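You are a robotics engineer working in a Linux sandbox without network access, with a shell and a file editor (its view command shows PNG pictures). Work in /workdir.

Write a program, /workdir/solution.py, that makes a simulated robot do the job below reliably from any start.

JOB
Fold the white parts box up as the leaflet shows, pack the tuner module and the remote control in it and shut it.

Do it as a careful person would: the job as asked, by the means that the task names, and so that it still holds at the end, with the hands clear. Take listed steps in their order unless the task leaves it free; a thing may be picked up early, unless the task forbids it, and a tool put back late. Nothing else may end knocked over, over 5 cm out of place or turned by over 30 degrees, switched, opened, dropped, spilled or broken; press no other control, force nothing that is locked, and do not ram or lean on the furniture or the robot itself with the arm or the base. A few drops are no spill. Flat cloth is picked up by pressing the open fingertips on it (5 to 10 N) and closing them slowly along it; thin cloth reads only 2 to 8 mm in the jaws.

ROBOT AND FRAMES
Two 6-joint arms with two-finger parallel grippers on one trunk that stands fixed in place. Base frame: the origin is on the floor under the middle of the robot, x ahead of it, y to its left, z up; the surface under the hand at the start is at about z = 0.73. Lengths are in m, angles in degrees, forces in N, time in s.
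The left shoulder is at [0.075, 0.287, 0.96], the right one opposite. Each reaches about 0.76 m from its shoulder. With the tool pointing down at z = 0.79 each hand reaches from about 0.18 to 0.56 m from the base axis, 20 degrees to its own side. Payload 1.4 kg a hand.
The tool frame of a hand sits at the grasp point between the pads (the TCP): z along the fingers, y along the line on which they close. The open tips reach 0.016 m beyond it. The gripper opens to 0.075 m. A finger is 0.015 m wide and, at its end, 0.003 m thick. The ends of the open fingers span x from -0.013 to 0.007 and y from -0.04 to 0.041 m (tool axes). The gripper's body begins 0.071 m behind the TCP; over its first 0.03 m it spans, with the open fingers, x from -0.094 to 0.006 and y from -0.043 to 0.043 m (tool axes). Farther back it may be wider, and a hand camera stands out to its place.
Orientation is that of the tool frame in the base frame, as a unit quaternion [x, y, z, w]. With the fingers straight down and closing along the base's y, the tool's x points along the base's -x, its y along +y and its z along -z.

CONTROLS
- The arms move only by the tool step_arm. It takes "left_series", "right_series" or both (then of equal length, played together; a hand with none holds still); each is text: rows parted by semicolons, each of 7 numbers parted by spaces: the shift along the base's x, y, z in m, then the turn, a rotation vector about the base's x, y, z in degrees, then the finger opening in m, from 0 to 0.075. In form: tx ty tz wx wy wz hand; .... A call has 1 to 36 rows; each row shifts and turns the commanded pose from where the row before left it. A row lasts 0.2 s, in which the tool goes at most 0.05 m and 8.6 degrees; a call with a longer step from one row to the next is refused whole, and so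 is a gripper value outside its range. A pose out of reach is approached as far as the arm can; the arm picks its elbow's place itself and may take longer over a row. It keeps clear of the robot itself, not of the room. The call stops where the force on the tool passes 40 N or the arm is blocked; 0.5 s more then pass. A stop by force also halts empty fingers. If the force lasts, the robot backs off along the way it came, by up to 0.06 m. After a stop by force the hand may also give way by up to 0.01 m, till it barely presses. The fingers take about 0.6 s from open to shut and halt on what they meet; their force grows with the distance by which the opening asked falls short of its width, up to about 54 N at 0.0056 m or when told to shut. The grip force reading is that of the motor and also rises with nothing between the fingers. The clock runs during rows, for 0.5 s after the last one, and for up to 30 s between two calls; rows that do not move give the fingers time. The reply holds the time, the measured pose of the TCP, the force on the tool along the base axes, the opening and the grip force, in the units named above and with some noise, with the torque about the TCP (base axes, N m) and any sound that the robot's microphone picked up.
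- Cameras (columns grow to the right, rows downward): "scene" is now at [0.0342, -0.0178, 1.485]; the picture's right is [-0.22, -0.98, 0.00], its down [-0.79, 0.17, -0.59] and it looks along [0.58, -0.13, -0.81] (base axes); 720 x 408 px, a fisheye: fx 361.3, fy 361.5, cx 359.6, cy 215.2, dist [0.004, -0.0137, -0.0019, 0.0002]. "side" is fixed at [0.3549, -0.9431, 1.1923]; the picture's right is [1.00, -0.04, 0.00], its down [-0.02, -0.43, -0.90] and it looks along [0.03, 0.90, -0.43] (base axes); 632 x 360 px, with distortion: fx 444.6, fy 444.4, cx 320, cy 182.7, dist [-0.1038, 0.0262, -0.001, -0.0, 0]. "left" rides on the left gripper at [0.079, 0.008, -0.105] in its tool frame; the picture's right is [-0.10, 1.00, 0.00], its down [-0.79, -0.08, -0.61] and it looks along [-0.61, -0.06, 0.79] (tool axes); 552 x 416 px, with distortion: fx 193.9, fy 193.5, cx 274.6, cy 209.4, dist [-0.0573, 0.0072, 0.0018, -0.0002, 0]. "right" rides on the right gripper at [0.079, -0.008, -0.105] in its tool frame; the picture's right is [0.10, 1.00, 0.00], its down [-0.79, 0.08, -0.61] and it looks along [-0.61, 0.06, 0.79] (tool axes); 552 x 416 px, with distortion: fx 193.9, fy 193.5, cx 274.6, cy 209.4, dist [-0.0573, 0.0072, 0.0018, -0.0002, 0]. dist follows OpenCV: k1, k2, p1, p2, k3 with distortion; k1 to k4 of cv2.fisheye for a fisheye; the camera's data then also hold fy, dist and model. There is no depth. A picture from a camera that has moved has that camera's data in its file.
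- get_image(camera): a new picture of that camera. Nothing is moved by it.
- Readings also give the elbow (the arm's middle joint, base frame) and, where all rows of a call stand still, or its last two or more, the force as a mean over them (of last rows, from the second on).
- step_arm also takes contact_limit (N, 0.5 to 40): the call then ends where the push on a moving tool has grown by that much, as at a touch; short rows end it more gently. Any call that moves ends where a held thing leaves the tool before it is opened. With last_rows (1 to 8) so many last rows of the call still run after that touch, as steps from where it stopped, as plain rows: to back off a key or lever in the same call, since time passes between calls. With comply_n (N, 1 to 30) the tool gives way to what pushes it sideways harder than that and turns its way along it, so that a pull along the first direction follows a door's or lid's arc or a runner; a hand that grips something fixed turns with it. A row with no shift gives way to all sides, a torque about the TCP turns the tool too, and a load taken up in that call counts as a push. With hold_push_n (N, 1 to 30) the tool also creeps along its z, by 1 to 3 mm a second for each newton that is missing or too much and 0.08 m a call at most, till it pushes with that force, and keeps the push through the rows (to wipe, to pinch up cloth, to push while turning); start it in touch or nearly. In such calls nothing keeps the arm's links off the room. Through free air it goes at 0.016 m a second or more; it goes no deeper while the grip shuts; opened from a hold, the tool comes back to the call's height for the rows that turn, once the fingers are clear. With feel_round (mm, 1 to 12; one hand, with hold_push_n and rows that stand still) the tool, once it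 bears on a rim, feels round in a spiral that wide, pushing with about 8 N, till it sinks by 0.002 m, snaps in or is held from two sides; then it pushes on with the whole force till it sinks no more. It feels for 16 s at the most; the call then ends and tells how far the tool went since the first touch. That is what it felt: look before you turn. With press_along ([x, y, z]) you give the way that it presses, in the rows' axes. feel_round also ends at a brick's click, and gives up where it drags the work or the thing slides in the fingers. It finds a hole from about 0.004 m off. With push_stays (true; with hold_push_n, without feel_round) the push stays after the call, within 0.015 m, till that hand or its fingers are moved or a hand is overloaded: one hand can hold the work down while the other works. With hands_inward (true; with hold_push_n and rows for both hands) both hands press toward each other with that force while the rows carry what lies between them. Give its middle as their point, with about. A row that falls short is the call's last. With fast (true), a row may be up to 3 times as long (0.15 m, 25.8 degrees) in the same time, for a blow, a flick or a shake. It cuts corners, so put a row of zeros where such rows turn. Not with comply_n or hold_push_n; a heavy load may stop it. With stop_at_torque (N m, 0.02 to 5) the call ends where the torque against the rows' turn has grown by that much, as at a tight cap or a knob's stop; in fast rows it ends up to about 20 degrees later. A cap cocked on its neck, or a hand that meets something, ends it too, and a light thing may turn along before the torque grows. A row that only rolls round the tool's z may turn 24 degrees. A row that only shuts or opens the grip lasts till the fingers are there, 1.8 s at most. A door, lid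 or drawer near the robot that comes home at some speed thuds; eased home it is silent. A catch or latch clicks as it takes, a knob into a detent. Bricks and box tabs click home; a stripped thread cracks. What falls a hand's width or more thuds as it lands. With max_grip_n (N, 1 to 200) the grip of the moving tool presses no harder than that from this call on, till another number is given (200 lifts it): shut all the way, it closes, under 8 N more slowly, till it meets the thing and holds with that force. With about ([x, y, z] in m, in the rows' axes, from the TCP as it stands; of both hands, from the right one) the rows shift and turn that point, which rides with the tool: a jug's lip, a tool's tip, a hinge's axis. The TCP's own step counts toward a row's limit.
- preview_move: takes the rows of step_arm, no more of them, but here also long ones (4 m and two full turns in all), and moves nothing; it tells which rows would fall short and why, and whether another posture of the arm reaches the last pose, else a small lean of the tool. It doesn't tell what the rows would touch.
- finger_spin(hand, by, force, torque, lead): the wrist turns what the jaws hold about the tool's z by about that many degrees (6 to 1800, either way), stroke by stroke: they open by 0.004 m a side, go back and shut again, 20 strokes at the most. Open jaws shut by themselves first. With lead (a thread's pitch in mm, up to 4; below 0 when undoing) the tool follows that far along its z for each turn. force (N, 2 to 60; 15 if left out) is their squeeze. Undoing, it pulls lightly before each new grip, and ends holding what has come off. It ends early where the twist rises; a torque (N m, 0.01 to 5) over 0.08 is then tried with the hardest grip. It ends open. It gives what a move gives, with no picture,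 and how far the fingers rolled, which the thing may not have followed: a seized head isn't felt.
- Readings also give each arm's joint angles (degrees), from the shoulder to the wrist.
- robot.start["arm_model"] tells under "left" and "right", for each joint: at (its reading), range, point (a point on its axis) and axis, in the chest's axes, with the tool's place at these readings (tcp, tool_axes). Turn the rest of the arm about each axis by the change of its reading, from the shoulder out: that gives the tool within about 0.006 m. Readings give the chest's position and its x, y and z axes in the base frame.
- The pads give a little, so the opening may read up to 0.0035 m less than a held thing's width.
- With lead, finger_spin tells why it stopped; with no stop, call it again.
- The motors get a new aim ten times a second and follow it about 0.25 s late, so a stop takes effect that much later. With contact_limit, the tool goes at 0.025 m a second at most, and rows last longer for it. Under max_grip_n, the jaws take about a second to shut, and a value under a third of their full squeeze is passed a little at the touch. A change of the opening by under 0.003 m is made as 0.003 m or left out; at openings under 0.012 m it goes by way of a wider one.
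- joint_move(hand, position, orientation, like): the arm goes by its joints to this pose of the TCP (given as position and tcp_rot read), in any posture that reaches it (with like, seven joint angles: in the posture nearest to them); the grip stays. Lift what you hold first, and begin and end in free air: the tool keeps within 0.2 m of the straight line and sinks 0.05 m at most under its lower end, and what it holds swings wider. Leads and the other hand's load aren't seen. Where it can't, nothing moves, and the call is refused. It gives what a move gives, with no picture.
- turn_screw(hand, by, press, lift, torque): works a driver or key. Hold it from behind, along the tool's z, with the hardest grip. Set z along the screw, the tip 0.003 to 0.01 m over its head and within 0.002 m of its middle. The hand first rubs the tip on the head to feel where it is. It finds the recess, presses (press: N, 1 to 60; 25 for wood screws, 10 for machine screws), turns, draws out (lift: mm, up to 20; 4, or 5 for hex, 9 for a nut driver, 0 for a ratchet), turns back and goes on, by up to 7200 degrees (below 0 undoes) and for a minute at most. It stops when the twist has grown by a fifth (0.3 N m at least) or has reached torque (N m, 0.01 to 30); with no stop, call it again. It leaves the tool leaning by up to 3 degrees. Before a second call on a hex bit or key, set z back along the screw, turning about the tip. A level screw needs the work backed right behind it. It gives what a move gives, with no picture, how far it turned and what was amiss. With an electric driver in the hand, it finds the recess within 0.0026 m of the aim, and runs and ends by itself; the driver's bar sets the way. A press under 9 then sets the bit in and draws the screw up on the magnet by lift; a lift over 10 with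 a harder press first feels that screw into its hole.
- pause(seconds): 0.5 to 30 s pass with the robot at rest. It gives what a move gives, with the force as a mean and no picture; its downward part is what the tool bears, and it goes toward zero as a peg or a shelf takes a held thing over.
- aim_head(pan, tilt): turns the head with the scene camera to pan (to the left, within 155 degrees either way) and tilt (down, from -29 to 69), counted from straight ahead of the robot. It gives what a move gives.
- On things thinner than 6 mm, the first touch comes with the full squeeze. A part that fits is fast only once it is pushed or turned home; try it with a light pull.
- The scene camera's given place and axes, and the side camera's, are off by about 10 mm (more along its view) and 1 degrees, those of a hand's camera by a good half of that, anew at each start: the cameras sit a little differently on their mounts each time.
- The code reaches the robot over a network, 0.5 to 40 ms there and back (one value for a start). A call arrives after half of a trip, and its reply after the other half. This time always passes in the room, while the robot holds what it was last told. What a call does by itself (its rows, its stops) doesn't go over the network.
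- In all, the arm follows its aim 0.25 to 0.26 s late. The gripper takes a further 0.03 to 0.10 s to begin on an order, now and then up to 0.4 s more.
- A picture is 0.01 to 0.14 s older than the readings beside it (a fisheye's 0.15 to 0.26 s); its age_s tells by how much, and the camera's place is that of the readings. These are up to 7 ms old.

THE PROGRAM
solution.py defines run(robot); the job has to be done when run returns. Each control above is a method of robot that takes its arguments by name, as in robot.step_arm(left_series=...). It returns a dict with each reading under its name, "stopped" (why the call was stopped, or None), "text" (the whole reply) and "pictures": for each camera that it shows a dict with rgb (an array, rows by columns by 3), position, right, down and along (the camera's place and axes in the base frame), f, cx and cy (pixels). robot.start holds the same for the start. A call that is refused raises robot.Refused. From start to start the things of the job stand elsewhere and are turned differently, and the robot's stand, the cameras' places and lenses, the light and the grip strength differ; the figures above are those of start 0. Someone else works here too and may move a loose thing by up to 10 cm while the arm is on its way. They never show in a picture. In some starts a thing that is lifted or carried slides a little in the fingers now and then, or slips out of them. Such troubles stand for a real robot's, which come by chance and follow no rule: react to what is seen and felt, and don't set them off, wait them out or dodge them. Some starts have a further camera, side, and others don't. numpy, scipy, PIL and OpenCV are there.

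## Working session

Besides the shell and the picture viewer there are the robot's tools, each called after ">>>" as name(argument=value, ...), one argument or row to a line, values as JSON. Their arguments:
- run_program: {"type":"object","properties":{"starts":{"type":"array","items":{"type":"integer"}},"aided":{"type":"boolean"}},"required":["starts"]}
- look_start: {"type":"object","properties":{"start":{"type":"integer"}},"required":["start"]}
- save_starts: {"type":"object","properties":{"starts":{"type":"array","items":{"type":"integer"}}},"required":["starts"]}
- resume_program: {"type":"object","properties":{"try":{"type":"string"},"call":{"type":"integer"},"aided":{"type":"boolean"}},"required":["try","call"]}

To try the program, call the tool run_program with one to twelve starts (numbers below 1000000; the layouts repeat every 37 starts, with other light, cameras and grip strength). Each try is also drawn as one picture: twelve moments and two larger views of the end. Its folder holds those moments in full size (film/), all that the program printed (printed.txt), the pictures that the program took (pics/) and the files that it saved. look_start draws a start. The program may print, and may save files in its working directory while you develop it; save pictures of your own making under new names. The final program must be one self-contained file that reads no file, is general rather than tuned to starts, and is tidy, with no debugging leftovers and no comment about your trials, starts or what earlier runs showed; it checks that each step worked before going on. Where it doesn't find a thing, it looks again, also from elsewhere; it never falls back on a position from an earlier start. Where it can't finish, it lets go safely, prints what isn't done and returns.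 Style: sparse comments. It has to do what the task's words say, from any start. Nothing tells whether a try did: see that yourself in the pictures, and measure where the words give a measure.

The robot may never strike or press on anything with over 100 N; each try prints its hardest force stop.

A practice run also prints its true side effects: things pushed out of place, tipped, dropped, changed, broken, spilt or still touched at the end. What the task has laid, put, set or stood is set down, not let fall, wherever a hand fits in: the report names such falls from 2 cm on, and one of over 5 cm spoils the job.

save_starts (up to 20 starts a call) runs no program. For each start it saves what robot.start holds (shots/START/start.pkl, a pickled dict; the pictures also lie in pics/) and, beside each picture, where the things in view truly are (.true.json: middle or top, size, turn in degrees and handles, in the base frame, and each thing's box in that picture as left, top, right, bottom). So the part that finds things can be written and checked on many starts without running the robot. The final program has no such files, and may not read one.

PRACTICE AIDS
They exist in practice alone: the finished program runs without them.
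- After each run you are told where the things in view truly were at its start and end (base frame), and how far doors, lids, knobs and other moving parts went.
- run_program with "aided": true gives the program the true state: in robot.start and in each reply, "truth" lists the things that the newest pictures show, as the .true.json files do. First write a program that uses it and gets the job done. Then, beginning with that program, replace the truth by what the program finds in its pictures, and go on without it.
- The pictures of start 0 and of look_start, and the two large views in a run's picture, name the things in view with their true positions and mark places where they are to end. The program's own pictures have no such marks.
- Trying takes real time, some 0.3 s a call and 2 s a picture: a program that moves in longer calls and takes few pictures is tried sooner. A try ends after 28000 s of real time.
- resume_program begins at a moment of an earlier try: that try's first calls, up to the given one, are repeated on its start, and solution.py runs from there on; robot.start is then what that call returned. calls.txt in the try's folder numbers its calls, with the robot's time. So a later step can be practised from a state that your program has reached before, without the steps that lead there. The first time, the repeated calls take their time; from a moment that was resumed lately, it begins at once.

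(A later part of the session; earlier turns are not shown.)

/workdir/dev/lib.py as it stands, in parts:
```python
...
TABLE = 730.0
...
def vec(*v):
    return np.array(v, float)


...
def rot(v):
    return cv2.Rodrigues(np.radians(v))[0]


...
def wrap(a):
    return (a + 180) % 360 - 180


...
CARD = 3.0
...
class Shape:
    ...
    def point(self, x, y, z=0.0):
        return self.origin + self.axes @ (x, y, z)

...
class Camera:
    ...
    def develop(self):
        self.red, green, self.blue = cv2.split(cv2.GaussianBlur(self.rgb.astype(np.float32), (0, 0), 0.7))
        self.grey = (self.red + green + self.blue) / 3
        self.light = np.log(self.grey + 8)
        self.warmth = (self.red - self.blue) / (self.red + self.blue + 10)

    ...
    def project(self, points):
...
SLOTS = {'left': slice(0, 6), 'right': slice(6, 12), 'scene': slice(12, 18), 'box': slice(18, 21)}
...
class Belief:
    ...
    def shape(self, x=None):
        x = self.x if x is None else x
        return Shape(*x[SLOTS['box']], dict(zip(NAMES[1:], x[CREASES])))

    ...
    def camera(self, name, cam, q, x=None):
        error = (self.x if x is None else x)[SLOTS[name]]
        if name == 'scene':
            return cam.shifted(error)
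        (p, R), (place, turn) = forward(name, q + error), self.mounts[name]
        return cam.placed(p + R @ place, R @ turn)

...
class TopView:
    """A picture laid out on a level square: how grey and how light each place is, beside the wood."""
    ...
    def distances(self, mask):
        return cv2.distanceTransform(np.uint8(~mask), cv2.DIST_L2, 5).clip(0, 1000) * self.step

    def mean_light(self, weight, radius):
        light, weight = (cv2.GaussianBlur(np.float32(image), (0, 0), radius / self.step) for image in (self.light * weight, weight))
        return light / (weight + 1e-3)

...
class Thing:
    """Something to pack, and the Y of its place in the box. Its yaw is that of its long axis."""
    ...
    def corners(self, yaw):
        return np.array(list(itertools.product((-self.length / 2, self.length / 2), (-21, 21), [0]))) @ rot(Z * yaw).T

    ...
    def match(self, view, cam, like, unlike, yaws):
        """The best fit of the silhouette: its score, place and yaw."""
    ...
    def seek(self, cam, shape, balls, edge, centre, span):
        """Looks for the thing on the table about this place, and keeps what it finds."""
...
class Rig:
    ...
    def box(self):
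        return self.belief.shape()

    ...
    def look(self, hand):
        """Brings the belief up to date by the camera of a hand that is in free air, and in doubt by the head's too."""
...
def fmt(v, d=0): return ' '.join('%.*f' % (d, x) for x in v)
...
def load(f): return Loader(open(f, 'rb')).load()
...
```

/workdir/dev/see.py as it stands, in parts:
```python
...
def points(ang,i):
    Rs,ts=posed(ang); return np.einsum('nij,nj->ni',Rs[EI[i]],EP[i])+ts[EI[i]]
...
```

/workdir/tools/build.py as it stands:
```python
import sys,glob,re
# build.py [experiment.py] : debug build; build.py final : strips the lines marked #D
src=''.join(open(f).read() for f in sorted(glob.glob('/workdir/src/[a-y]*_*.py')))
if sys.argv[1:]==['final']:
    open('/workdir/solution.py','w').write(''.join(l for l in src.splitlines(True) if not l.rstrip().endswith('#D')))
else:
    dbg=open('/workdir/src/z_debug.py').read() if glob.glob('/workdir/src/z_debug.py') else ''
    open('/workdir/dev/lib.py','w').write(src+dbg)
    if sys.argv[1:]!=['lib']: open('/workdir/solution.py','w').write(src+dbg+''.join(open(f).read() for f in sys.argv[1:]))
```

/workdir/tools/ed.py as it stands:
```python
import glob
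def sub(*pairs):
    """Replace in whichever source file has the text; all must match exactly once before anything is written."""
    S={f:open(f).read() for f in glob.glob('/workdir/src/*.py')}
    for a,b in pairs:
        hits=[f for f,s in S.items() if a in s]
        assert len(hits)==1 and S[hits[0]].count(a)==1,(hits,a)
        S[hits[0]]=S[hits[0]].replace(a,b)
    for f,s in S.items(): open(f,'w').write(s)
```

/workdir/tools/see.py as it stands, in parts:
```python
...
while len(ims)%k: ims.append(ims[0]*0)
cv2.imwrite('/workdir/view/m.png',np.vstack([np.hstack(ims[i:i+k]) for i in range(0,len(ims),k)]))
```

```bash
cd /workdir && sed -n 68,88p runs/063_start50/log.txt | cut -c1-230; echo; sed -n 104,156p runs/063_start55/log.txt | cut -c1-200; echo; sed -n 178,208p runs/063_start63/log.txt | cut -c1-200
```

```text
   304 VISION right True 0.80 -9.0 4.7 0.2 {'Rwing': '13/3'}
308 pinch from 13 inset 19 top 75 end 55 wait 0.0 | r tip 72 214 75 err -0 1 0 F 1 1 3 g 74.9 |
   310 VISION right True 0.78 -8.6 3.8 0.1 {'Rwing': '12/3'}
   313 VISION right True 0.80 -8.5 4.0 0.1 {'Rwing': '12/3'}
317 pinch from 12 inset 19 top 74 end 55 wait 0.0 | r tip 71 213 74 err -1 0 -1 F 1 2 4 g 74.9 | Rwing 24
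326 pinch from 27 inset 23 top 150 end 15 wait 0.0 | r tip 29 212 74 err -0 -1 -1 F 1 -0 1 g 74.9 | Rwing 65 | box moved -3 -2 -1 tilt 0
328 == crease the right wing (left, -10, 45, 5, 25) (right, -60 240 3, -50, 10, -45) 0.71 at 440 -8 178 |
   332 ROUTE left gaps 32 169 -11 at [27  0 25] of 28
   333 >> ['left hand out of reach, approached as far as the arm can: row 22 (row 22: the arm would meet the other arm; short by 0.03 m and 6.0 degrees)'] 
Trying again to crease the right wing: a move was cut short: out of reach.
   344 VISION scene True 0.85 -7.2 5.1 1.0 {}
344 == crease the right wing (left, -10, -135, 5, 25) (right, -60 240 3, -90, 10, -45) 0.86 at 440 -7 178 |
354 pressed | l tip 60 198 6 err 5 -5 -7 F -1 0 -3 g 0.0 | Rwing 170
355 up | l tip 109 204 83 err -1 1 1 F 0 -0 0 g 0.0 | Rwing 102
   358 >> ['left hand out of reach, approached as far as the arm can: row 1 (row 1: the arm would meet the other arm; short by 0.011 m and 0.0 degrees)'] 
Trying again to crease the right wing: a move was cut short: out of reach.
   369 VISION scene True 0.85 -7.4 4.5 1.1 {}
369 == bend up the left wing (right, 0, 1, 0) 1.20 at 440 -8 178 |
380 pinch from 0 inset 19 top 61 end 59 wait 0.0 | r tip -72 213 70 err 1 -0 -5 F -0 1 4 g 74.6 | Lwing 17
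389 pinch from 17 inset 20 top 80 end 53 wait 0.0 | r tip -70 214 70 err 2 1 -5 F -0 1 5 g 74.9 | Lwing 35
398 pinch from 36 inset 26 top 150 end 17 wait 0.0 | r tip -25 214 72 err 0 1 -3 F 0 -1 1 g 74.9 | Lwing 67

   400 VISION scene True 0.68 2.8 0.2 0.7 {}
401 == pack the tuner module (right, 0, 5) 0.82 at 414 -4 178 |
401 PACK left (0, 20, 0, 0, 0, 0, 76) -4.07 |
401 FETCH left (180, 45, 20, 0, 0) (210, 140, 0) 0.4 |
   405 SEEN tuner  left True 0.83 at 708 459 err 24 12 -0 z 0 tilt 0
   408 SEEN tuner  left True 0.80 at 718 454 err 34 11 -0 z 0 tilt 0
409 touched | l tip -286 -467 1 err 4 -0 -1 F -3 -0 -8 g 74.8 |
   412 SEEN tuner  left True 0.68 at 736 454 err 51 17 -6 z 0 tilt 0
Trying again to pack the tuner module: the left hand does not reach its aim.
   422 VISION scene True 0.71 2.8 -0.8 -0.5 {}
   425 SEEN tuner  scene True 0.71 at 692 458 err 11 6 -2 z 0 tilt 0
425 == pack the tuner module (left, 0, 5) 0.83 at 414 -4 179 |
425 PACK left (0, 20, 0, 0, 0, 0, 76) -4.09 |
425 FETCH left (180, 45, 20, 0, 0) (210, 140, 0) 0.4 |
   429 SEEN tuner  left True 0.83 at 702 458 err 21 8 -1 z 0 tilt 0
   432 SEEN tuner  left True 0.80 at 709 454 err 29 7 -1 z 0 tilt 0
433 touched | l tip -278 -465 -0 err 5 0 -3 F -3 -0 -9 g 74.8 |
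   436 SEEN tuner  left True 0.70 at 730 456 err 49 14 -1 z 0 tilt 0
438 grasped | l tip -296 -465 2 err 8 2 -0 F -1 -0 -3 g 42.9 |
440 put | l tip -184 -394 0 err 1 0 -2 F -2 -0 -7 g 42.9 |
   442 SEEN tuner  left True 0.72 at 592 387 err 32 3 -0 z 0 tilt 0
442 PACK left (180, 20, 0, 0, 0, 0, 76) 0.81 |
   446 SEEN tuner  left True 0.87 at 576 390 err 15 4 1 z 0 tilt 0
   449 SEEN tuner  left True 0.86 at 576 390 err 16 4 1 z 0 tilt 0
450 touched | l tip -148 -398 -1 err 5 -0 -4 F -1 -0 -8 g 74.8 |
   453 SEEN tuner  left True 0.82 at 580 390 err 20 4 1 z 0 tilt 0
455 grasped | l tip -156 -398 2 err -0 0 -0 F -0 0 -1 g 41.6 |
   456 VISION scene True 0.74 2.5 -0.6 -0.4 {}
461 put | l tip 4 -20 4 err 4 -3 -2 F -0 0 -6 g 41.6 |
463 packed True 16 -20 11 |
463 == pack the remote control (right, 0, 20) 0.86 at 412 -3 179 |
463 PACK right (180, 35, 0, 0, 0, 0, (231.92532666963496)) 0.54 |
   466 SEEN remote right True 0.86 at 604 -289 err -9 -6 0 z 0 tilt 0
   469 SEEN remote right True 0.85 at 605 -290 err -11 -6 0 z 0 tilt 0
470 touched | r tip -194 284 -1 err 5 1 -3 F -1 0 -8 g 74.4 |
   473 SEEN remote right True 0.85 at 621 -298 err -28 -6 -1 z 0 tilt 0
475 grasped | r tip -214 290 2 err 1 0 -1 F -0 0 -1 g 41.8 |
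   476 VISION scene True 0.79 1.8 0.6 -0.4 {}
   477 >> ['stopped in row 4 (right hand): the held thing left the tool; the commanded pose is now the measured one'] ['0 0 -1', '-0 -0 0']
Trying again to pack the remote control: a move was cut short: stopped in row 4 (right hand): the held thing left the tool; the commanded pose is now the measured one.
   487 VISION scene True 0.79 1.9 0.8 -0.4 {}
   490 SEEN remote scene True 0.75 at 590 -288 err -3 -3 0 z 0 tilt 0
490 == pack the remote control (left, 0, 20) 0.85 at 413 -2 179 |
490 PACK right (180, 35, 0, 0, 0, 0, (229.72553232552013)) 0.53 |
   494 SEEN remote right True 0.87 at 598 -290 err -12 -5 0 z 0 tilt 0
   497 SEEN remote right True 0.86 at 604 -294 err -18 -4 0 z 0 tilt 0
498 touched | r tip -193 286 0 err 5 -0 -2 F -1 0 -9 g 74.6 |
   501 SEEN remote right True 0.84 at 610 -296 err -25 -5 0 z 0 tilt 0
503 grasped | r tip -203 289 1 err 1 0 -1 F -0 0 -2 g 41.6 |
   504 VISION scene True 0.79 2.0 0.8 -0.4 {}
509 put | r tip 3 37 4 err 3 4 -2 F -2 -0 -6 g 41.6 | | box moved 1 3 0 tilt 0
511 packed True 22 35 11 |
511 == shut the lid (right, 0, 1, 0) (left, 0, 1, 0) 1.00 at 415 0 179 |

457 == pack the remote control (right, 0, 20) 0.84 at 387 -9 178 |
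457 PACK left (0, 20, 0, 0, 0, 0, 76) -4.06 |
457 FETCH right (180, 45, 20, 0, 0) (180, 140, 25) 0.4 |
   460 SEEN remote right True 0.75 at 630 -344 err -25 9 -2 z 0 tilt 0
   463 SEEN remote right True 0.67 at 634 -357 err -37 7 0 z 0 tilt 0
464 touched | r tip -256 338 -2 err 3 -1 -4 F -1 1 -7 g 74.9 |
   467 SEEN remote right False 0.44 at 634 -357 err -37 7 0 z 0 tilt 0
Trying again to pack the remote control: the remote control is not where it was.
   477 VISION scene True 0.75 1.1 -14.2 -3.0 {}
   480 SEEN remote scene True 0.73 at 623 -342 err -22 16 -6 z 0 tilt 0
480 == pack the remote control (right, 0, 35) 0.58 at 387 -9 178 |
480 PACK left (0, 20, 0, 0, 0, 0, 76) -3.31 |
480 FETCH right (180, 35, 35, 0, 0) (180, 140, 25) 0.4 |
   484 SEEN remote right True 0.80 at 636 -347 err -28 4 -2 z 0 tilt 0
   487 SEEN remote right True 0.79 at 638 -353 err -34 3 -3 z 0 tilt 0
488 touched | r tip -257 334 -0 err 5 -1 -3 F -2 1 -8 g 74.9 |
   491 SEEN remote right True 0.71 at 646 -361 err -43 2 -5 z 0 tilt 0
493 grasped | r tip -273 343 4 err -3 1 1 F 1 0 1 g 42.0 |
495 put | r tip -129 346 2 err 1 -1 -1 F -1 0 -6 g 41.9 |
   497 SEEN remote right True 0.88 at 498 -356 err -12 20 -1 z 0 tilt 0
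497 PACK right (180, 20, 0, 0, 0, 0, (236.49342693540166)) 0.84 |
   501 SEEN remote right True 0.89 at 492 -352 err -5 20 -3 z 0 tilt 0
   504 SEEN remote right True 0.89 at 492 -352 err -6 20 -1 z 0 tilt 0
505 touched | r tip -113 338 -0 err 4 -1 -3 F -0 -0 -8 g 74.8 |
   508 SEEN remote right True 0.88 at 494 -354 err -8 21 -1 z 0 tilt 0
510 grasped | r tip -120 340 2 err -1 -0 -1 F -0 0 -1 g 41.6 |
   511 VISION scene True 0.75 1.0 -14.2 -3.0 {}
   514 VISION right True 0.65 0.8 -13.8 -3.0 {}
516 put | r tip 4 35 5 err 4 2 -1 F -1 -0 -7 g 41.6 |
518 packed True 12 36 11 |
518 == shut the lid (right, 0, 1, 25) (left, 0, 1, 0) 1.00 at 387 -9 178 |
```

```bash
cd /workdir && cat > /tmp/t.py <<'E'
import sys, glob; sys.path.insert(0,'/workdir/dev')
from lib import *
import lib
run = sys.argv[1]; name = sys.argv[2]; tiles=[]
for call in map(int, sys.argv[3:]):
    f = glob.glob('/workdir/runs/%s/p_%03d_*.pkl' % (run, call))[0]; d = load(f); cam = d['cam']; cam.develop()
    b = d['belief']; hand = d['name']; c = b.camera(hand, cam, d['q'].get(hand))
    key = [k for k in d['things'] if k.startswith(name)][0]; T = d['things'][key]
    th = Thing(key, 70 if 'tuner' in key else 120, 'remote' in key, 0); th.p = vec(*T['centre'])*1000*(1,1,0)+Z*TABLE; th.yaw = T['yaw']+90
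    true = copy.copy(th)
    ok = th.seek(c, b.shape(), d['balls'], 180, th.p, 70)
    im = cv2.resize(cam.rgb[..., ::-1], None, fx=1.3, fy=1.3).copy()
    for t, col in ((th,(0,255,0)),(true,(0,0,255))):
        for z in (0,16):
            pts = c.project(t.corners(t.yaw)[[0,1,3,2]] + t.p + Z*z)*1.3
            cv2.polylines(im, [np.int32(pts)], True, col, 1, cv2.LINE_AA)
    cv2.putText(im, '%d %s %.2f' % (call, fmt(th.p-true.p), th.score), (5,20), 0, 0.6, (255,255,0), 2)
    print(call, ok, th.score, fmt(th.p-true.p), 'cam', fmt(c.p - true.p), 'error', fmt(b.x[SLOTS[hand]],1), T['size'])
    tiles.append(im)
while len(tiles)%3: tiles.append(tiles[0]*0)
cv2.imwrite('/workdir/view/m.png', np.vstack([np.hstack(tiles[i:i+3]) for i in range(0,len(tiles),3)]))
E
python /tmp/t.py 063_start55 tuner 429 432 436 446 449 453
```

```text
429 True 0.82588124 22 2 0 cam -120 9 115 error 0.6 0.4 -0.2 -1.1 2.2 -0.2 [0.042, 0.084, 0.017]
432 True 0.8013907 30 -0 0 cam -109 7 73 error 0.6 0.4 -0.2 -1.1 2.2 -0.2 [0.042, 0.084, 0.017]
436 True 0.69285643 52 1 0 cam -105 2 44 error 0.6 0.3 -0.2 -1.1 2.2 -0.2 [0.042, 0.084, 0.017]
446 True 0.8717336 16 2 0 cam -70 21 167 error 0.6 0.3 -0.2 -1.1 2.2 -0.2 [0.042, 0.084, 0.017]
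449 True 0.8557532 16 2 0 cam -86 21 122 error 0.6 0.3 -0.2 -1.1 2.2 -0.2 [0.042, 0.084, 0.017]
453 True 0.8220129 20 2 0 cam -88 21 91 error 0.6 0.2 -0.3 -1.1 2.2 -0.2 [0.042, 0.084, 0.017]
```

View /workdir/view/m.png

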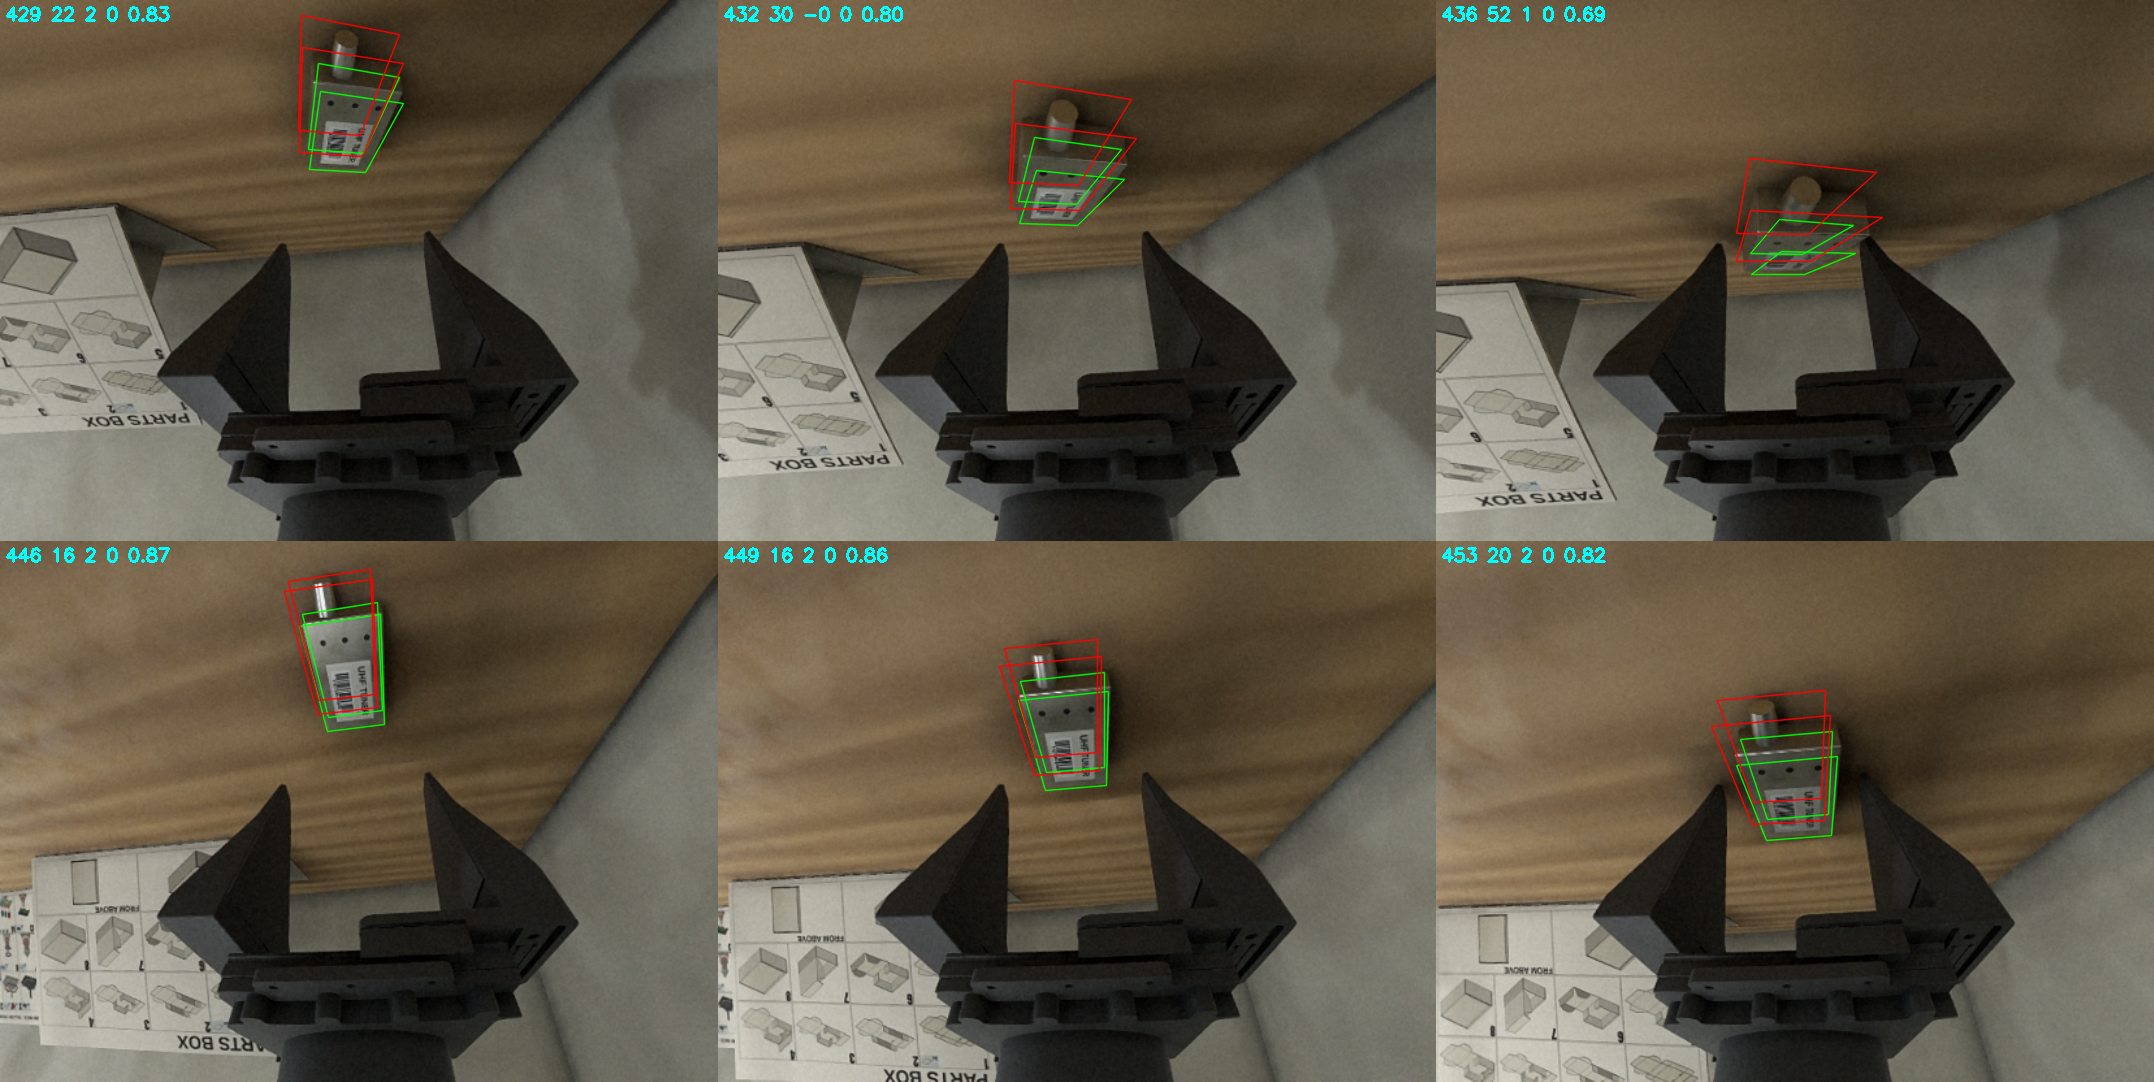

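```bash
cd /workdir && cat > /tmp/tr.py <<'E'
import sys, glob, re; sys.path.insert(0,'/workdir/dev')
from lib import *
import lib
for log in sorted(glob.glob('/workdir/runs/06[3]_start*/log.txt')):
    run = log.split('/')[-2]; out=[]; last=None
    for l in open(log):
        m = re.match(r'\s+(\d+) SEEN (\w+) +(left|right)', l)
        if not m: continue
        call, name = int(m[1]), m[2]
        f = glob.glob('/workdir/runs/%s/p_%03d_*.pkl' % (run, call))[0]; d = load(f); cam = d['cam']; cam.develop()
        b = d['belief']; hand = d['name']; c = b.camera(hand, cam, d['q'].get(hand))
        key = [k for k in d['things'] if k.startswith(name)][0]; T = d['things'][key]
        th = Thing(key, 70 if 'tuner' in key else 120, 'remote' in key, 0); th.p = vec(*T['centre'])*1000*(1,1,0)+Z*TABLE; th.yaw = T['yaw']+90
        true = copy.copy(th)
        ok = th.seek(c, b.shape(), d['balls'], 180, th.p, 70)
        R = rot(Z*true.yaw); e = (th.p-true.p)@R; s = np.sign(((true.p-c.p)@R)[0])
        if last is None or call-last>4: out.append('\n   '+name[:3])
        last = call
        out.append('h%3.0f: %3.0f %3.0f %3.0f° %.2f |' % (c.p[2]-TABLE, e[0]*s, e[1], wrap(2*(th.yaw-true.yaw))/2, th.score))
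    print(run, ' '.join(out))
E
export OMP_NUM_THREADS=1; python /tmp/tr.py > /tmp/tr_old.txt
PYTHONPATH=tools python - <<'E'
from ed import sub
sub(("""        look = view.points.mean((0, 1)) - cam.p
        lean, half = look / -look[2] * 8, int(95 / view.step)
        found = []
        for yaw in yaws:
            corners = (np.r_[self.corners(yaw) + lean, self.corners(yaw) - lean][:, 1::-1] / view.step + half) * 16
""", """        look, half, found = view.points.mean((0, 1)) - cam.p, int(119 / view.step), []
        for yaw in yaws:
            rays = look + np.r_[self.corners(yaw) + Z * 8, self.corners(yaw) - Z * 8]
            corners = ((rays * look[2] / rays[:, 2:] - look)[:, 1::-1] / view.step + half) * 16
"""), ("span + 96, step)", "span + 120, step)"))
E
python tools/build.py lib; python /tmp/tr.py > /tmp/tr_new.txt; paste -d'\n' /tmp/tr_old.txt /tmp/tr_new.txt | cut -c1-170
```

```text
063_start37 
063_start37 
   tun h170:   8  -5  -0° 0.84 | h125:   7  -6  -2° 0.82 | h 95:  17  -5   1° 0.78 | 
   tun h170:   5  -6  -2° 0.84 | h125:   4  -6  -0° 0.81 | h 95:  12  -5  -0° 0.79 | 
   rem h168:  -6  -8   0° 0.86 | h126:  -8  -8   0° 0.85 | h 94:  -4  -7   0° 0.83 |
   rem h168:  -9  -8   0° 0.84 | h126:  -9 -10  -1° 0.82 | h 94:  -9  -8   0° 0.80 |
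063_start47 
063_start47 
063_start49 
063_start49 
   tun h167:  13   3  -0° 0.87 | h121:  15   3  -0° 0.84 | h 93:  22   2   1° 0.82 | 
   tun h167:  12   2  -2° 0.86 | h121:  12   3  -2° 0.84 | h 93:  18   1  -0° 0.83 | 
   rem h163:  -3  -2  -0° 0.84 | h121:  -4  -2   1° 0.85 | h 91:  -4  -3   1° 0.85 |
   rem h163:  -5  -3   1° 0.84 | h121:  -7  -2   1° 0.82 | h 91:  -9  -4  -0° 0.80 |
063_start50 
063_start50 
   tun h163:  -8  -6   0° 0.84 | h120:  -8  -6   3° 0.80 | h 87:  -0  -3  -3° 0.73 | 
   tun h163:  -9  -5   0° 0.85 | h120: -13  -5   0° 0.80 | h 87:  -4  -4   0° 0.78 | 
   rem h167:   5  -1   0° 0.90 | h126:   8  -4   2° 0.66 | 
   rem h167:   3  -1   2° 0.88 | h126:   4  -2   2° 0.65 | 
   rem h130:  10  -1   0° 0.85 | h 87:  12  -3   0° 0.90 | h 56:  20  -4   0° 0.88 |
   rem h130:   6  -1   0° 0.83 | h 87:   3  -1  -1° 0.85 | h 56:   8  -4   0° 0.81 |
063_start55 
063_start55 
   tun h113:  23  12  -0° 0.83 | h 70:  32  11  -0° 0.81 | h 41:  52  18  -6° 0.68 | 
   tun h113:  20  10  -0° 0.83 | h 70:  23   7   1° 0.83 | h 41:  30   9   1° 0.74 | 
   tun h115:  20   8  -1° 0.83 | h 73:  28   8  -2° 0.80 | h 44:  49  16  -6° 0.69 | 
   tun h115:  17   6   2° 0.83 | h 73:  22   5   0° 0.82 | h 44:  31   7   2° 0.75 | 
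   tun h116:  31   3  -0° 0.72 | h167:  15   4   1° 0.87 | h122:  16   4   1° 0.86 | h 91:  20   4   1° 0.82 | 
   tun h116:  29   2  -0° 0.73 | h167:  14   4  -0° 0.87 | h122:  14   4  -0° 0.85 | h 91:  16   4  -0° 0.84 | 
   rem h129:  10  -5   0° 0.86 | h 88:  15  -6   0° 0.86 | h 56:  28  -5  -1° 0.85 | 
   rem h129:   7  -6   2° 0.84 | h 88:   6  -5  -1° 0.81 | h 56:  13  -4  -1° 0.81 | 
   rem h132:  11  -5   0° 0.87 | h 87:  17  -3   0° 0.86 | h 57:  26  -5   0° 0.85 |
   rem h132:   7  -4   0° 0.84 | h 87:   8  -3   2° 0.82 | h 57:  12  -4   2° 0.80 |
063_start63 
063_start63 
   tun h163:  17  15  -3° 0.86 | h121:  19  16  -2° 0.84 | h 92:  26  16   2° 0.80 | 
   tun h163:  15  13   0° 0.84 | h121:  14  15  -2° 0.82 | h 92:  17  15  -3° 0.83 | 
   rem h107:  25   9  -2° 0.75 | h 63:  37   7  -2° 0.68 | h 32:  -0   0   0° 0.44 | 
   rem h107:  22  11   0° 0.76 | h 63:  26  11   2° 0.70 | h 32:  30  -1   9° 0.53 | 
   rem h132:  27   5  -2° 0.81 | h 85:  34   4  -3° 0.80 | h 59:  42   1  -4° 0.71 | 
   rem h132:  24   8  -2° 0.81 | h 85:  27   7   0° 0.81 | h 59:  29   7  -0° 0.73 | 
   rem h135:  11  21  -2° 0.88 | h166:   6  20  -2° 0.88 | h124:   7  20  -2° 0.89 | h 92:   8  21  -2° 0.87 |
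   rem h135:   7  21  -2° 0.87 | h166:   2  20  -2° 0.87 | h124:  -1  21  -3° 0.86 | h 92:   2  22  -2° 0.85 |
063_start68 
063_start68 
   tun h168:   8  -1   0° 0.89 | h125:  10   1   0° 0.89 | h 94:  12   0   4° 0.85 | 
   tun h168:   6  -1   0° 0.89 | h125:   7   0  -1° 0.88 | h 94:   7  -1   0° 0.87 | 
   rem h169:   2   7   0° 0.84 | h124:   4   9  -2° 0.79 | h 95:   4  11  -3° 0.62 | 
   rem h169:   2   6  -2° 0.83 | h124:  -2   8  -2° 0.78 | h 95:  -3   9  -3° 0.61 | 
   rem h168:  -1   3   0° 0.85 | h206:  -5   4   0° 0.83 | h162:  -7   4   0° 0.83 | h131:  -4   2   0° 0.83 | 
   rem h168:  -5   1  -2° 0.84 | h206:  -9   4  -2° 0.82 | h162: -11   4  -2° 0.81 | h131:  -9   3   0° 0.80 | 
   rem h212:  -8   2   0° 0.83 | h160:  -8   2   0° 0.85 | h117:  -6   2   0° 0.84 | h 87:  -3   2   0° 0.83 |
   rem h212: -10   2   0° 0.82 | h160:  -7   2  -2° 0.82 | h117: -12   3   0° 0.79 | h 87:   1   4  -2° 0.78 |
063_start71 
063_start71 
   tun h204:  20 -12  -4° 0.83 | h160:  20 -12  -4° 0.81 | h132:  18 -12  -5° 0.74 | 
   tun h204:  18 -10  -4° 0.83 | h160:  17 -11  -4° 0.81 | h132:  17 -11  -6° 0.74 | 
   tun h210:  21  -9  -2° 0.89 | h163:  22 -10  -2° 0.84 | h117:  21  -9  -0° 0.84 | h 89:  29  -9   1° 0.78 | 
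   tun h210:  20 -10  -2° 0.88 | h163:  19  -9  -4° 0.83 | h117:  18  -9  -2° 0.82 | h 89:  25  -9  -2° 0.81 | 
   rem h163: -11 -14   0° 0.85 | h122: -15 -14  -2° 0.85 | h 92: -12 -13   0° 0.84 |
   rem h163: -16 -14  -2° 0.84 | h122: -16 -14   0° 0.82 | h 92: -17 -13   0° 0.80 |
```

```bash
cd /workdir && for s in 50 68 71; do echo "--- $s"; grep -nE "== pack|PACK|FETCH|SEEN|grasped|left the tool|packed|Trying" runs/063_start$s/log.txt | tail -n +4 | cut -c1-150; done; grep -l "left the tool" runs/0[5-6]*/log.txt | head -30
```

```text
--- 50
83:Trying again to crease the right wing: a move was cut short: out of reach.
108:470 == pack the tuner module (left, 0, 5) 0.76 at 439 -8 176 |
109:470 PACK left (180, 20, 0, 0, 0, 0, 76) 0.74 |
110:   474 SEEN tuner  left True 0.85 at 546 334 err -8 -5 0 z 0 tilt 0
111:   477 SEEN tuner  left True 0.80 at 544 334 err -10 -6 3 z 0 tilt 0
113:   481 SEEN tuner  left True 0.72 at 552 330 err -0 -4 -3 z 0 tilt 0
114:483 grasped | l tip -91 -345 3 err 0 -0 1 F -0 0 -1 g 41.3 |
117:491 packed True 14 -14 11 |
118:491 == pack the remote control (left, 0, 20) 0.85 at 439 -8 176 |
119:491 PACK left (0, 20, 0, 0, 0, 0, (229.86919613518592)) -1.62 |
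120:491 FETCH right (180, 20, 0, 0, 8) (180, 140, -25) 0.4 |
121:   494 SEEN remote right True 0.90 at 614 -380 err -6 -1 0 z 0 tilt 0
122:   497 SEEN remote right True 0.66 at 582 -330 err -10 -3 2 z 0 tilt 0
123:498 PACK right (180, 35, 0, 0, 0, 0, (229.86919613518592)) 0.49 |
124:   502 SEEN remote right True 0.85 at 584 -332 err -10 -1 0 z 0 tilt 0
125:   505 SEEN remote right True 0.90 at 584 -330 err -11 -2 0 z 0 tilt 0
127:   509 SEEN remote right True 0.88 at 586 -322 err -20 -4 0 z 0 tilt 0
128:511 grasped | r tip -169 304 3 err -1 1 0 F 0 -0 -0 g 41.6 |
131:519 packed True 18 35 11 |
154:The box is folded, packed and shut.
--- 68
93:415 PACK left (180, 20, 0, 0, 0, 180, (231.4870979938928)) 0.68 |
94:   419 SEEN tuner  left True 0.89 at 366 573 err -7 -0 0 z 0 tilt 0
95:   422 SEEN tuner  left True 0.88 at 370 575 err -12 1 0 z 0 tilt 0
97:   426 SEEN tuner  left True 0.85 at 368 575 err -11 0 0 z 0 tilt 0
98:428 grasped | l tip -30 548 1 err -4 0 -1 F 1 -0 -1 g 41.4 |
101:436 packed True -9 -14 11 |
102:436 == pack the remote control (left, 180, 20) 0.58 at 397 26 361 |
103:436 PACK left (0, 20, 0, 0, 0, 0, 76) -4.41 |
104:436 FETCH left (180, 20, -20, 0, 0) (30, 25, 25) 0.4 |
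105:   439 SEEN remote left True 0.83 at 300 -140 err -5 7 0 z 0 tilt 0
106:   442 SEEN remote left True 0.79 at 298 -142 err -4 10 -2 z 0 tilt 0
108:   446 SEEN remote left True 0.61 at 296 -144 err -3 12 -2 z 0 tilt 0
109:448 grasped | l tip -103 -172 3 err -0 -3 0 F -0 -0 -1 g 43.3 |
111:   452 SEEN remote left True 0.84 at 308 -128 err 2 3 -1 z 0 tilt 0
112:452 PACK left (0, 20, 0, 0, 0, 0, 76) -3.76 |
113:452 FETCH right (180, -10, 0, 0, 0) (300, 140, 25) 0.4 |
114:   456 SEEN remote right True 0.83 at 305 -128 err 5 4 0 z 0 tilt 0
115:   459 SEEN remote right True 0.84 at 305 -127 err 5 3 0 z 0 tilt 0
117:   463 SEEN remote right True 0.83 at 307 -127 err 3 2 0 z 0 tilt 0
118:465 grasped | r tip -91 -152 1 err 1 0 -1 F -0 0 0 g 41.4 |
120:   469 SEEN remote right True 0.84 at 372 -248 err 8 1 0 z 0 tilt 0
121:469 PACK right (180, 20, 0, 0, 0, 180, 76) 0.81 |
122:   473 SEEN remote right True 0.85 at 373 -249 err 7 2 0 z 0 tilt 0
123:   476 SEEN remote right True 0.83 at 373 -249 err 7 2 0 z 0 tilt 0
125:   480 SEEN remote right True 0.83 at 377 -249 err 3 2 0 z 0 tilt 0
126:482 grasped | r tip -21 -275 2 err 2 0 -1 F 0 0 -1 g 41.4 |
129:490 packed True -5 33 11 |
153:The box is folded, packed and shut.
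--- 71
156:464 == pack the tuner module (left, 180, 20) 0.68 at 398 -19 361 | | box moved 1 -3 0 tilt 0
157:464 PACK left (0, 20, 0, 0, 0, 0, 76) -5.03 |
158:464 FETCH left (180, -10, -35, 0, 0) (330, 140, 25) 0.4 |
159:   468 SEEN tuner  left True 0.83 at 276 362 err 19 -12 -2 z 0 tilt 0
160:   471 SEEN tuner  left True 0.81 at 278 362 err 20 -11 -4 z 0 tilt 0
162:   475 SEEN tuner  left True 0.75 at 276 361 err 18 -13 -4 z 0 tilt 0
163:477 grasped | l tip -115 382 3 err 0 -0 0 F -0 0 -2 g 41.3 |
165:   481 SEEN tuner  left True 0.89 at 389 295 err 21 -10 -0 z 0 tilt 0
166:481 PACK left (180, 20, 0, 0, 0, 180, (230.6928604263269)) 0.67 |
167:   485 SEEN tuner  left True 0.84 at 390 295 err 22 -9 -2 z 0 tilt 0
168:   488 SEEN tuner  left True 0.83 at 390 295 err 22 -9 -2 z 0 tilt 0
170:   492 SEEN tuner  left True 0.79 at 398 292 err 31 -9 -0 z 0 tilt 0
171:494 grasped | l tip 6 312 2 err 1 0 -0 F -0 -0 3 g 41.5 |
175:502 packed True -15 -13 11 |
176:502 == pack the remote control (right, 180, 20) 0.83 at 398 -22 360 |
177:502 PACK right (180, 20, 0, 0, 0, 180, 76) 0.83 |
178:   505 SEEN remote right True 0.86 at 358 -341 err -11 -14 -2 z 0 tilt 0
179:   508 SEEN remote right True 0.84 at 360 -340 err -10 -14 0 z 0 tilt 0
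181:   512 SEEN remote right True 0.85 at 363 -339 err -6 -13 0 z 0 tilt 0
182:514 grasped | r tip -37 -316 3 err 1 0 1 F -1 0 4 g 41.5 |
186:522 packed True -9 34 11 |
212:The box is folded, packed and shut.
runs/063_start55/log.txt
runs/063_start71/log.txt
```

```bash
cd /workdir && cat > /tmp/ib.py <<'E'
import sys, glob, re; sys.path.insert(0,'/workdir/dev')
from lib import *
tiles=[]
for log in sorted(glob.glob('/workdir/runs/06[3]_start*/log.txt')):
    run = log.split('/')[-2]
    calls=[int(l.split()[0]) for l in open(log) if ' packed ' in l and l[0].isdigit()]
    if len(calls)<2: continue
    fs = sorted(glob.glob('/workdir/runs/%s/p_*.pkl' % run))
    a=[f for f in fs if calls[0] < int(f.split('p_')[-1][:3]) < calls[1]][-2:]
    for f in a:
        d = load(f); cam=d['cam']; im = cam.rgb[..., ::-1]
        if d['name']=='scene':
            c = d['belief'].camera('scene', cam, None).project(d['belief'].shape().origin).astype(int)
            im = im[max(c[1]-60,0):c[1]+45, c[0]-70:c[0]+70]
        tiles.append(cv2.resize(im,(414,312)))
while len(tiles)%4: tiles.append(tiles[0]*0)
cv2.imwrite('/workdir/view/m.png', np.vstack([np.hstack(tiles[i:i+4]) for i in range(0,len(tiles),4)]))
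E
python /tmp/ib.py
```

```text
(no output)
```

View /workdir/view/m.png

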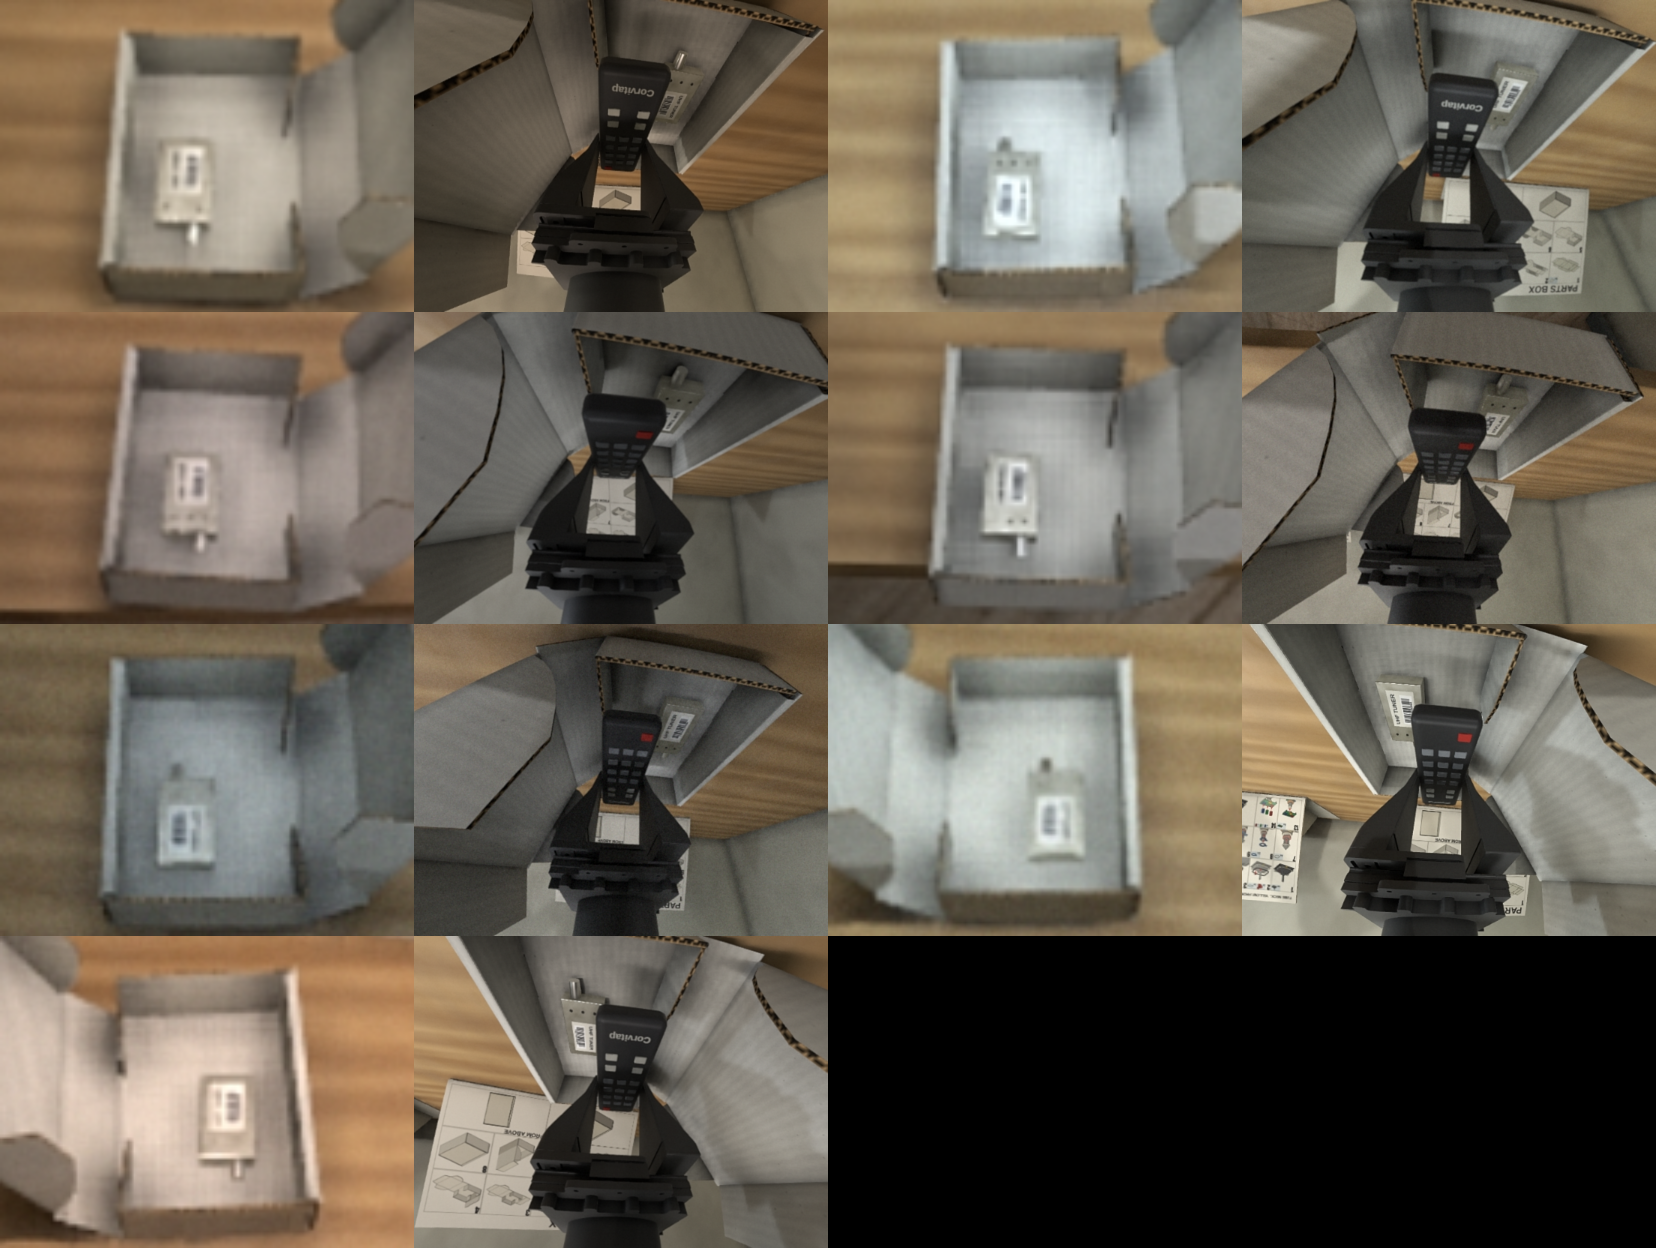

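```bash
cd /workdir && cat > /tmp/mk.py <<'E'
import sys, glob, re; sys.path.insert(0,'/workdir/dev')
from lib import *
def marks(cam, box, balls):
    view = TopView(cam, box, balls, box.point(0, 0, CARD), 100, 2)
    floor = view.distances(~view.floor) > 8
    rough = abs(view.light - view.mean_light(floor, 8))
    return floor.sum()*4, [int((floor & (rough > t)).sum()*4) for t in (0.05, 0.07, 0.1, 0.15)]
for log in sorted(glob.glob('/workdir/runs/06[123]_start*/log.txt')):
    run = log.split('/')[-2]
    first=[int(l.split()[0]) for l in open(log) if '== pack the tuner' in l]
    calls=[int(l.split()[0]) for l in open(log) if ' packed ' in l and l[0].isdigit()]
    if not calls or not first: continue
    for f in sorted(glob.glob('/workdir/runs/%s/p_*scene.pkl' % run)):
        n=int(f.split('p_')[-1][:3])
        if n<first[0] or n > calls[-1]: continue
        d = load(f); cam=d['cam']; cam.develop(); b=d['belief']
        print(run, n, sum(n>c for c in calls), marks(b.camera('scene',cam,None), b.shape(), d['balls']))
E
python /tmp/mk.py
```

```text
061_start37 563 0 (np.int64(7192), [404, 264, 184, 120])
061_start37 583 1 (np.int64(8376), [4276, 3396, 2236, 1016])
063_start37 437 0 (np.int64(17216), [472, 200, 72, 4])
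063_start37 457 1 (np.int64(17428), [3368, 2364, 1264, 504])
063_start49 406 0 (np.int64(17520), [320, 40, 20, 20])
063_start49 426 1 (np.int64(18016), [3516, 2204, 1220, 392])
063_start50 484 0 (np.int64(16704), [192, 12, 4, 0])
063_start50 512 1 (np.int64(17340), [2860, 1984, 980, 420])
063_start55 422 0 (np.int64(17096), [336, 188, 60, 12])
063_start55 425 0 (np.int64(17076), [308, 148, 32, 4])
063_start55 456 0 (np.int64(17076), [324, 152, 28, 4])
063_start55 476 1 (np.int64(17680), [3884, 2804, 1920, 1008])
063_start55 487 1 (np.int64(17564), [3960, 2704, 1832, 988])
063_start55 490 1 (np.int64(17636), [3976, 2824, 1880, 1008])
063_start55 504 1 (np.int64(17636), [4000, 2840, 1852, 980])
063_start63 450 0 (np.int64(17500), [420, 160, 32, 0])
063_start63 477 1 (np.int64(17844), [3116, 2264, 1552, 808])
063_start63 480 1 (np.int64(17828), [3148, 2220, 1544, 808])
063_start63 511 1 (np.int64(17828), [3172, 2336, 1580, 832])
063_start68 429 0 (np.int64(17928), [428, 44, 0, 0])
063_start68 483 1 (np.int64(18008), [2636, 1600, 940, 348])
063_start71 495 0 (np.int64(18144), [928, 344, 80, 32])
063_start71 515 1 (np.int64(18056), [3344, 2252, 1284, 532])
```

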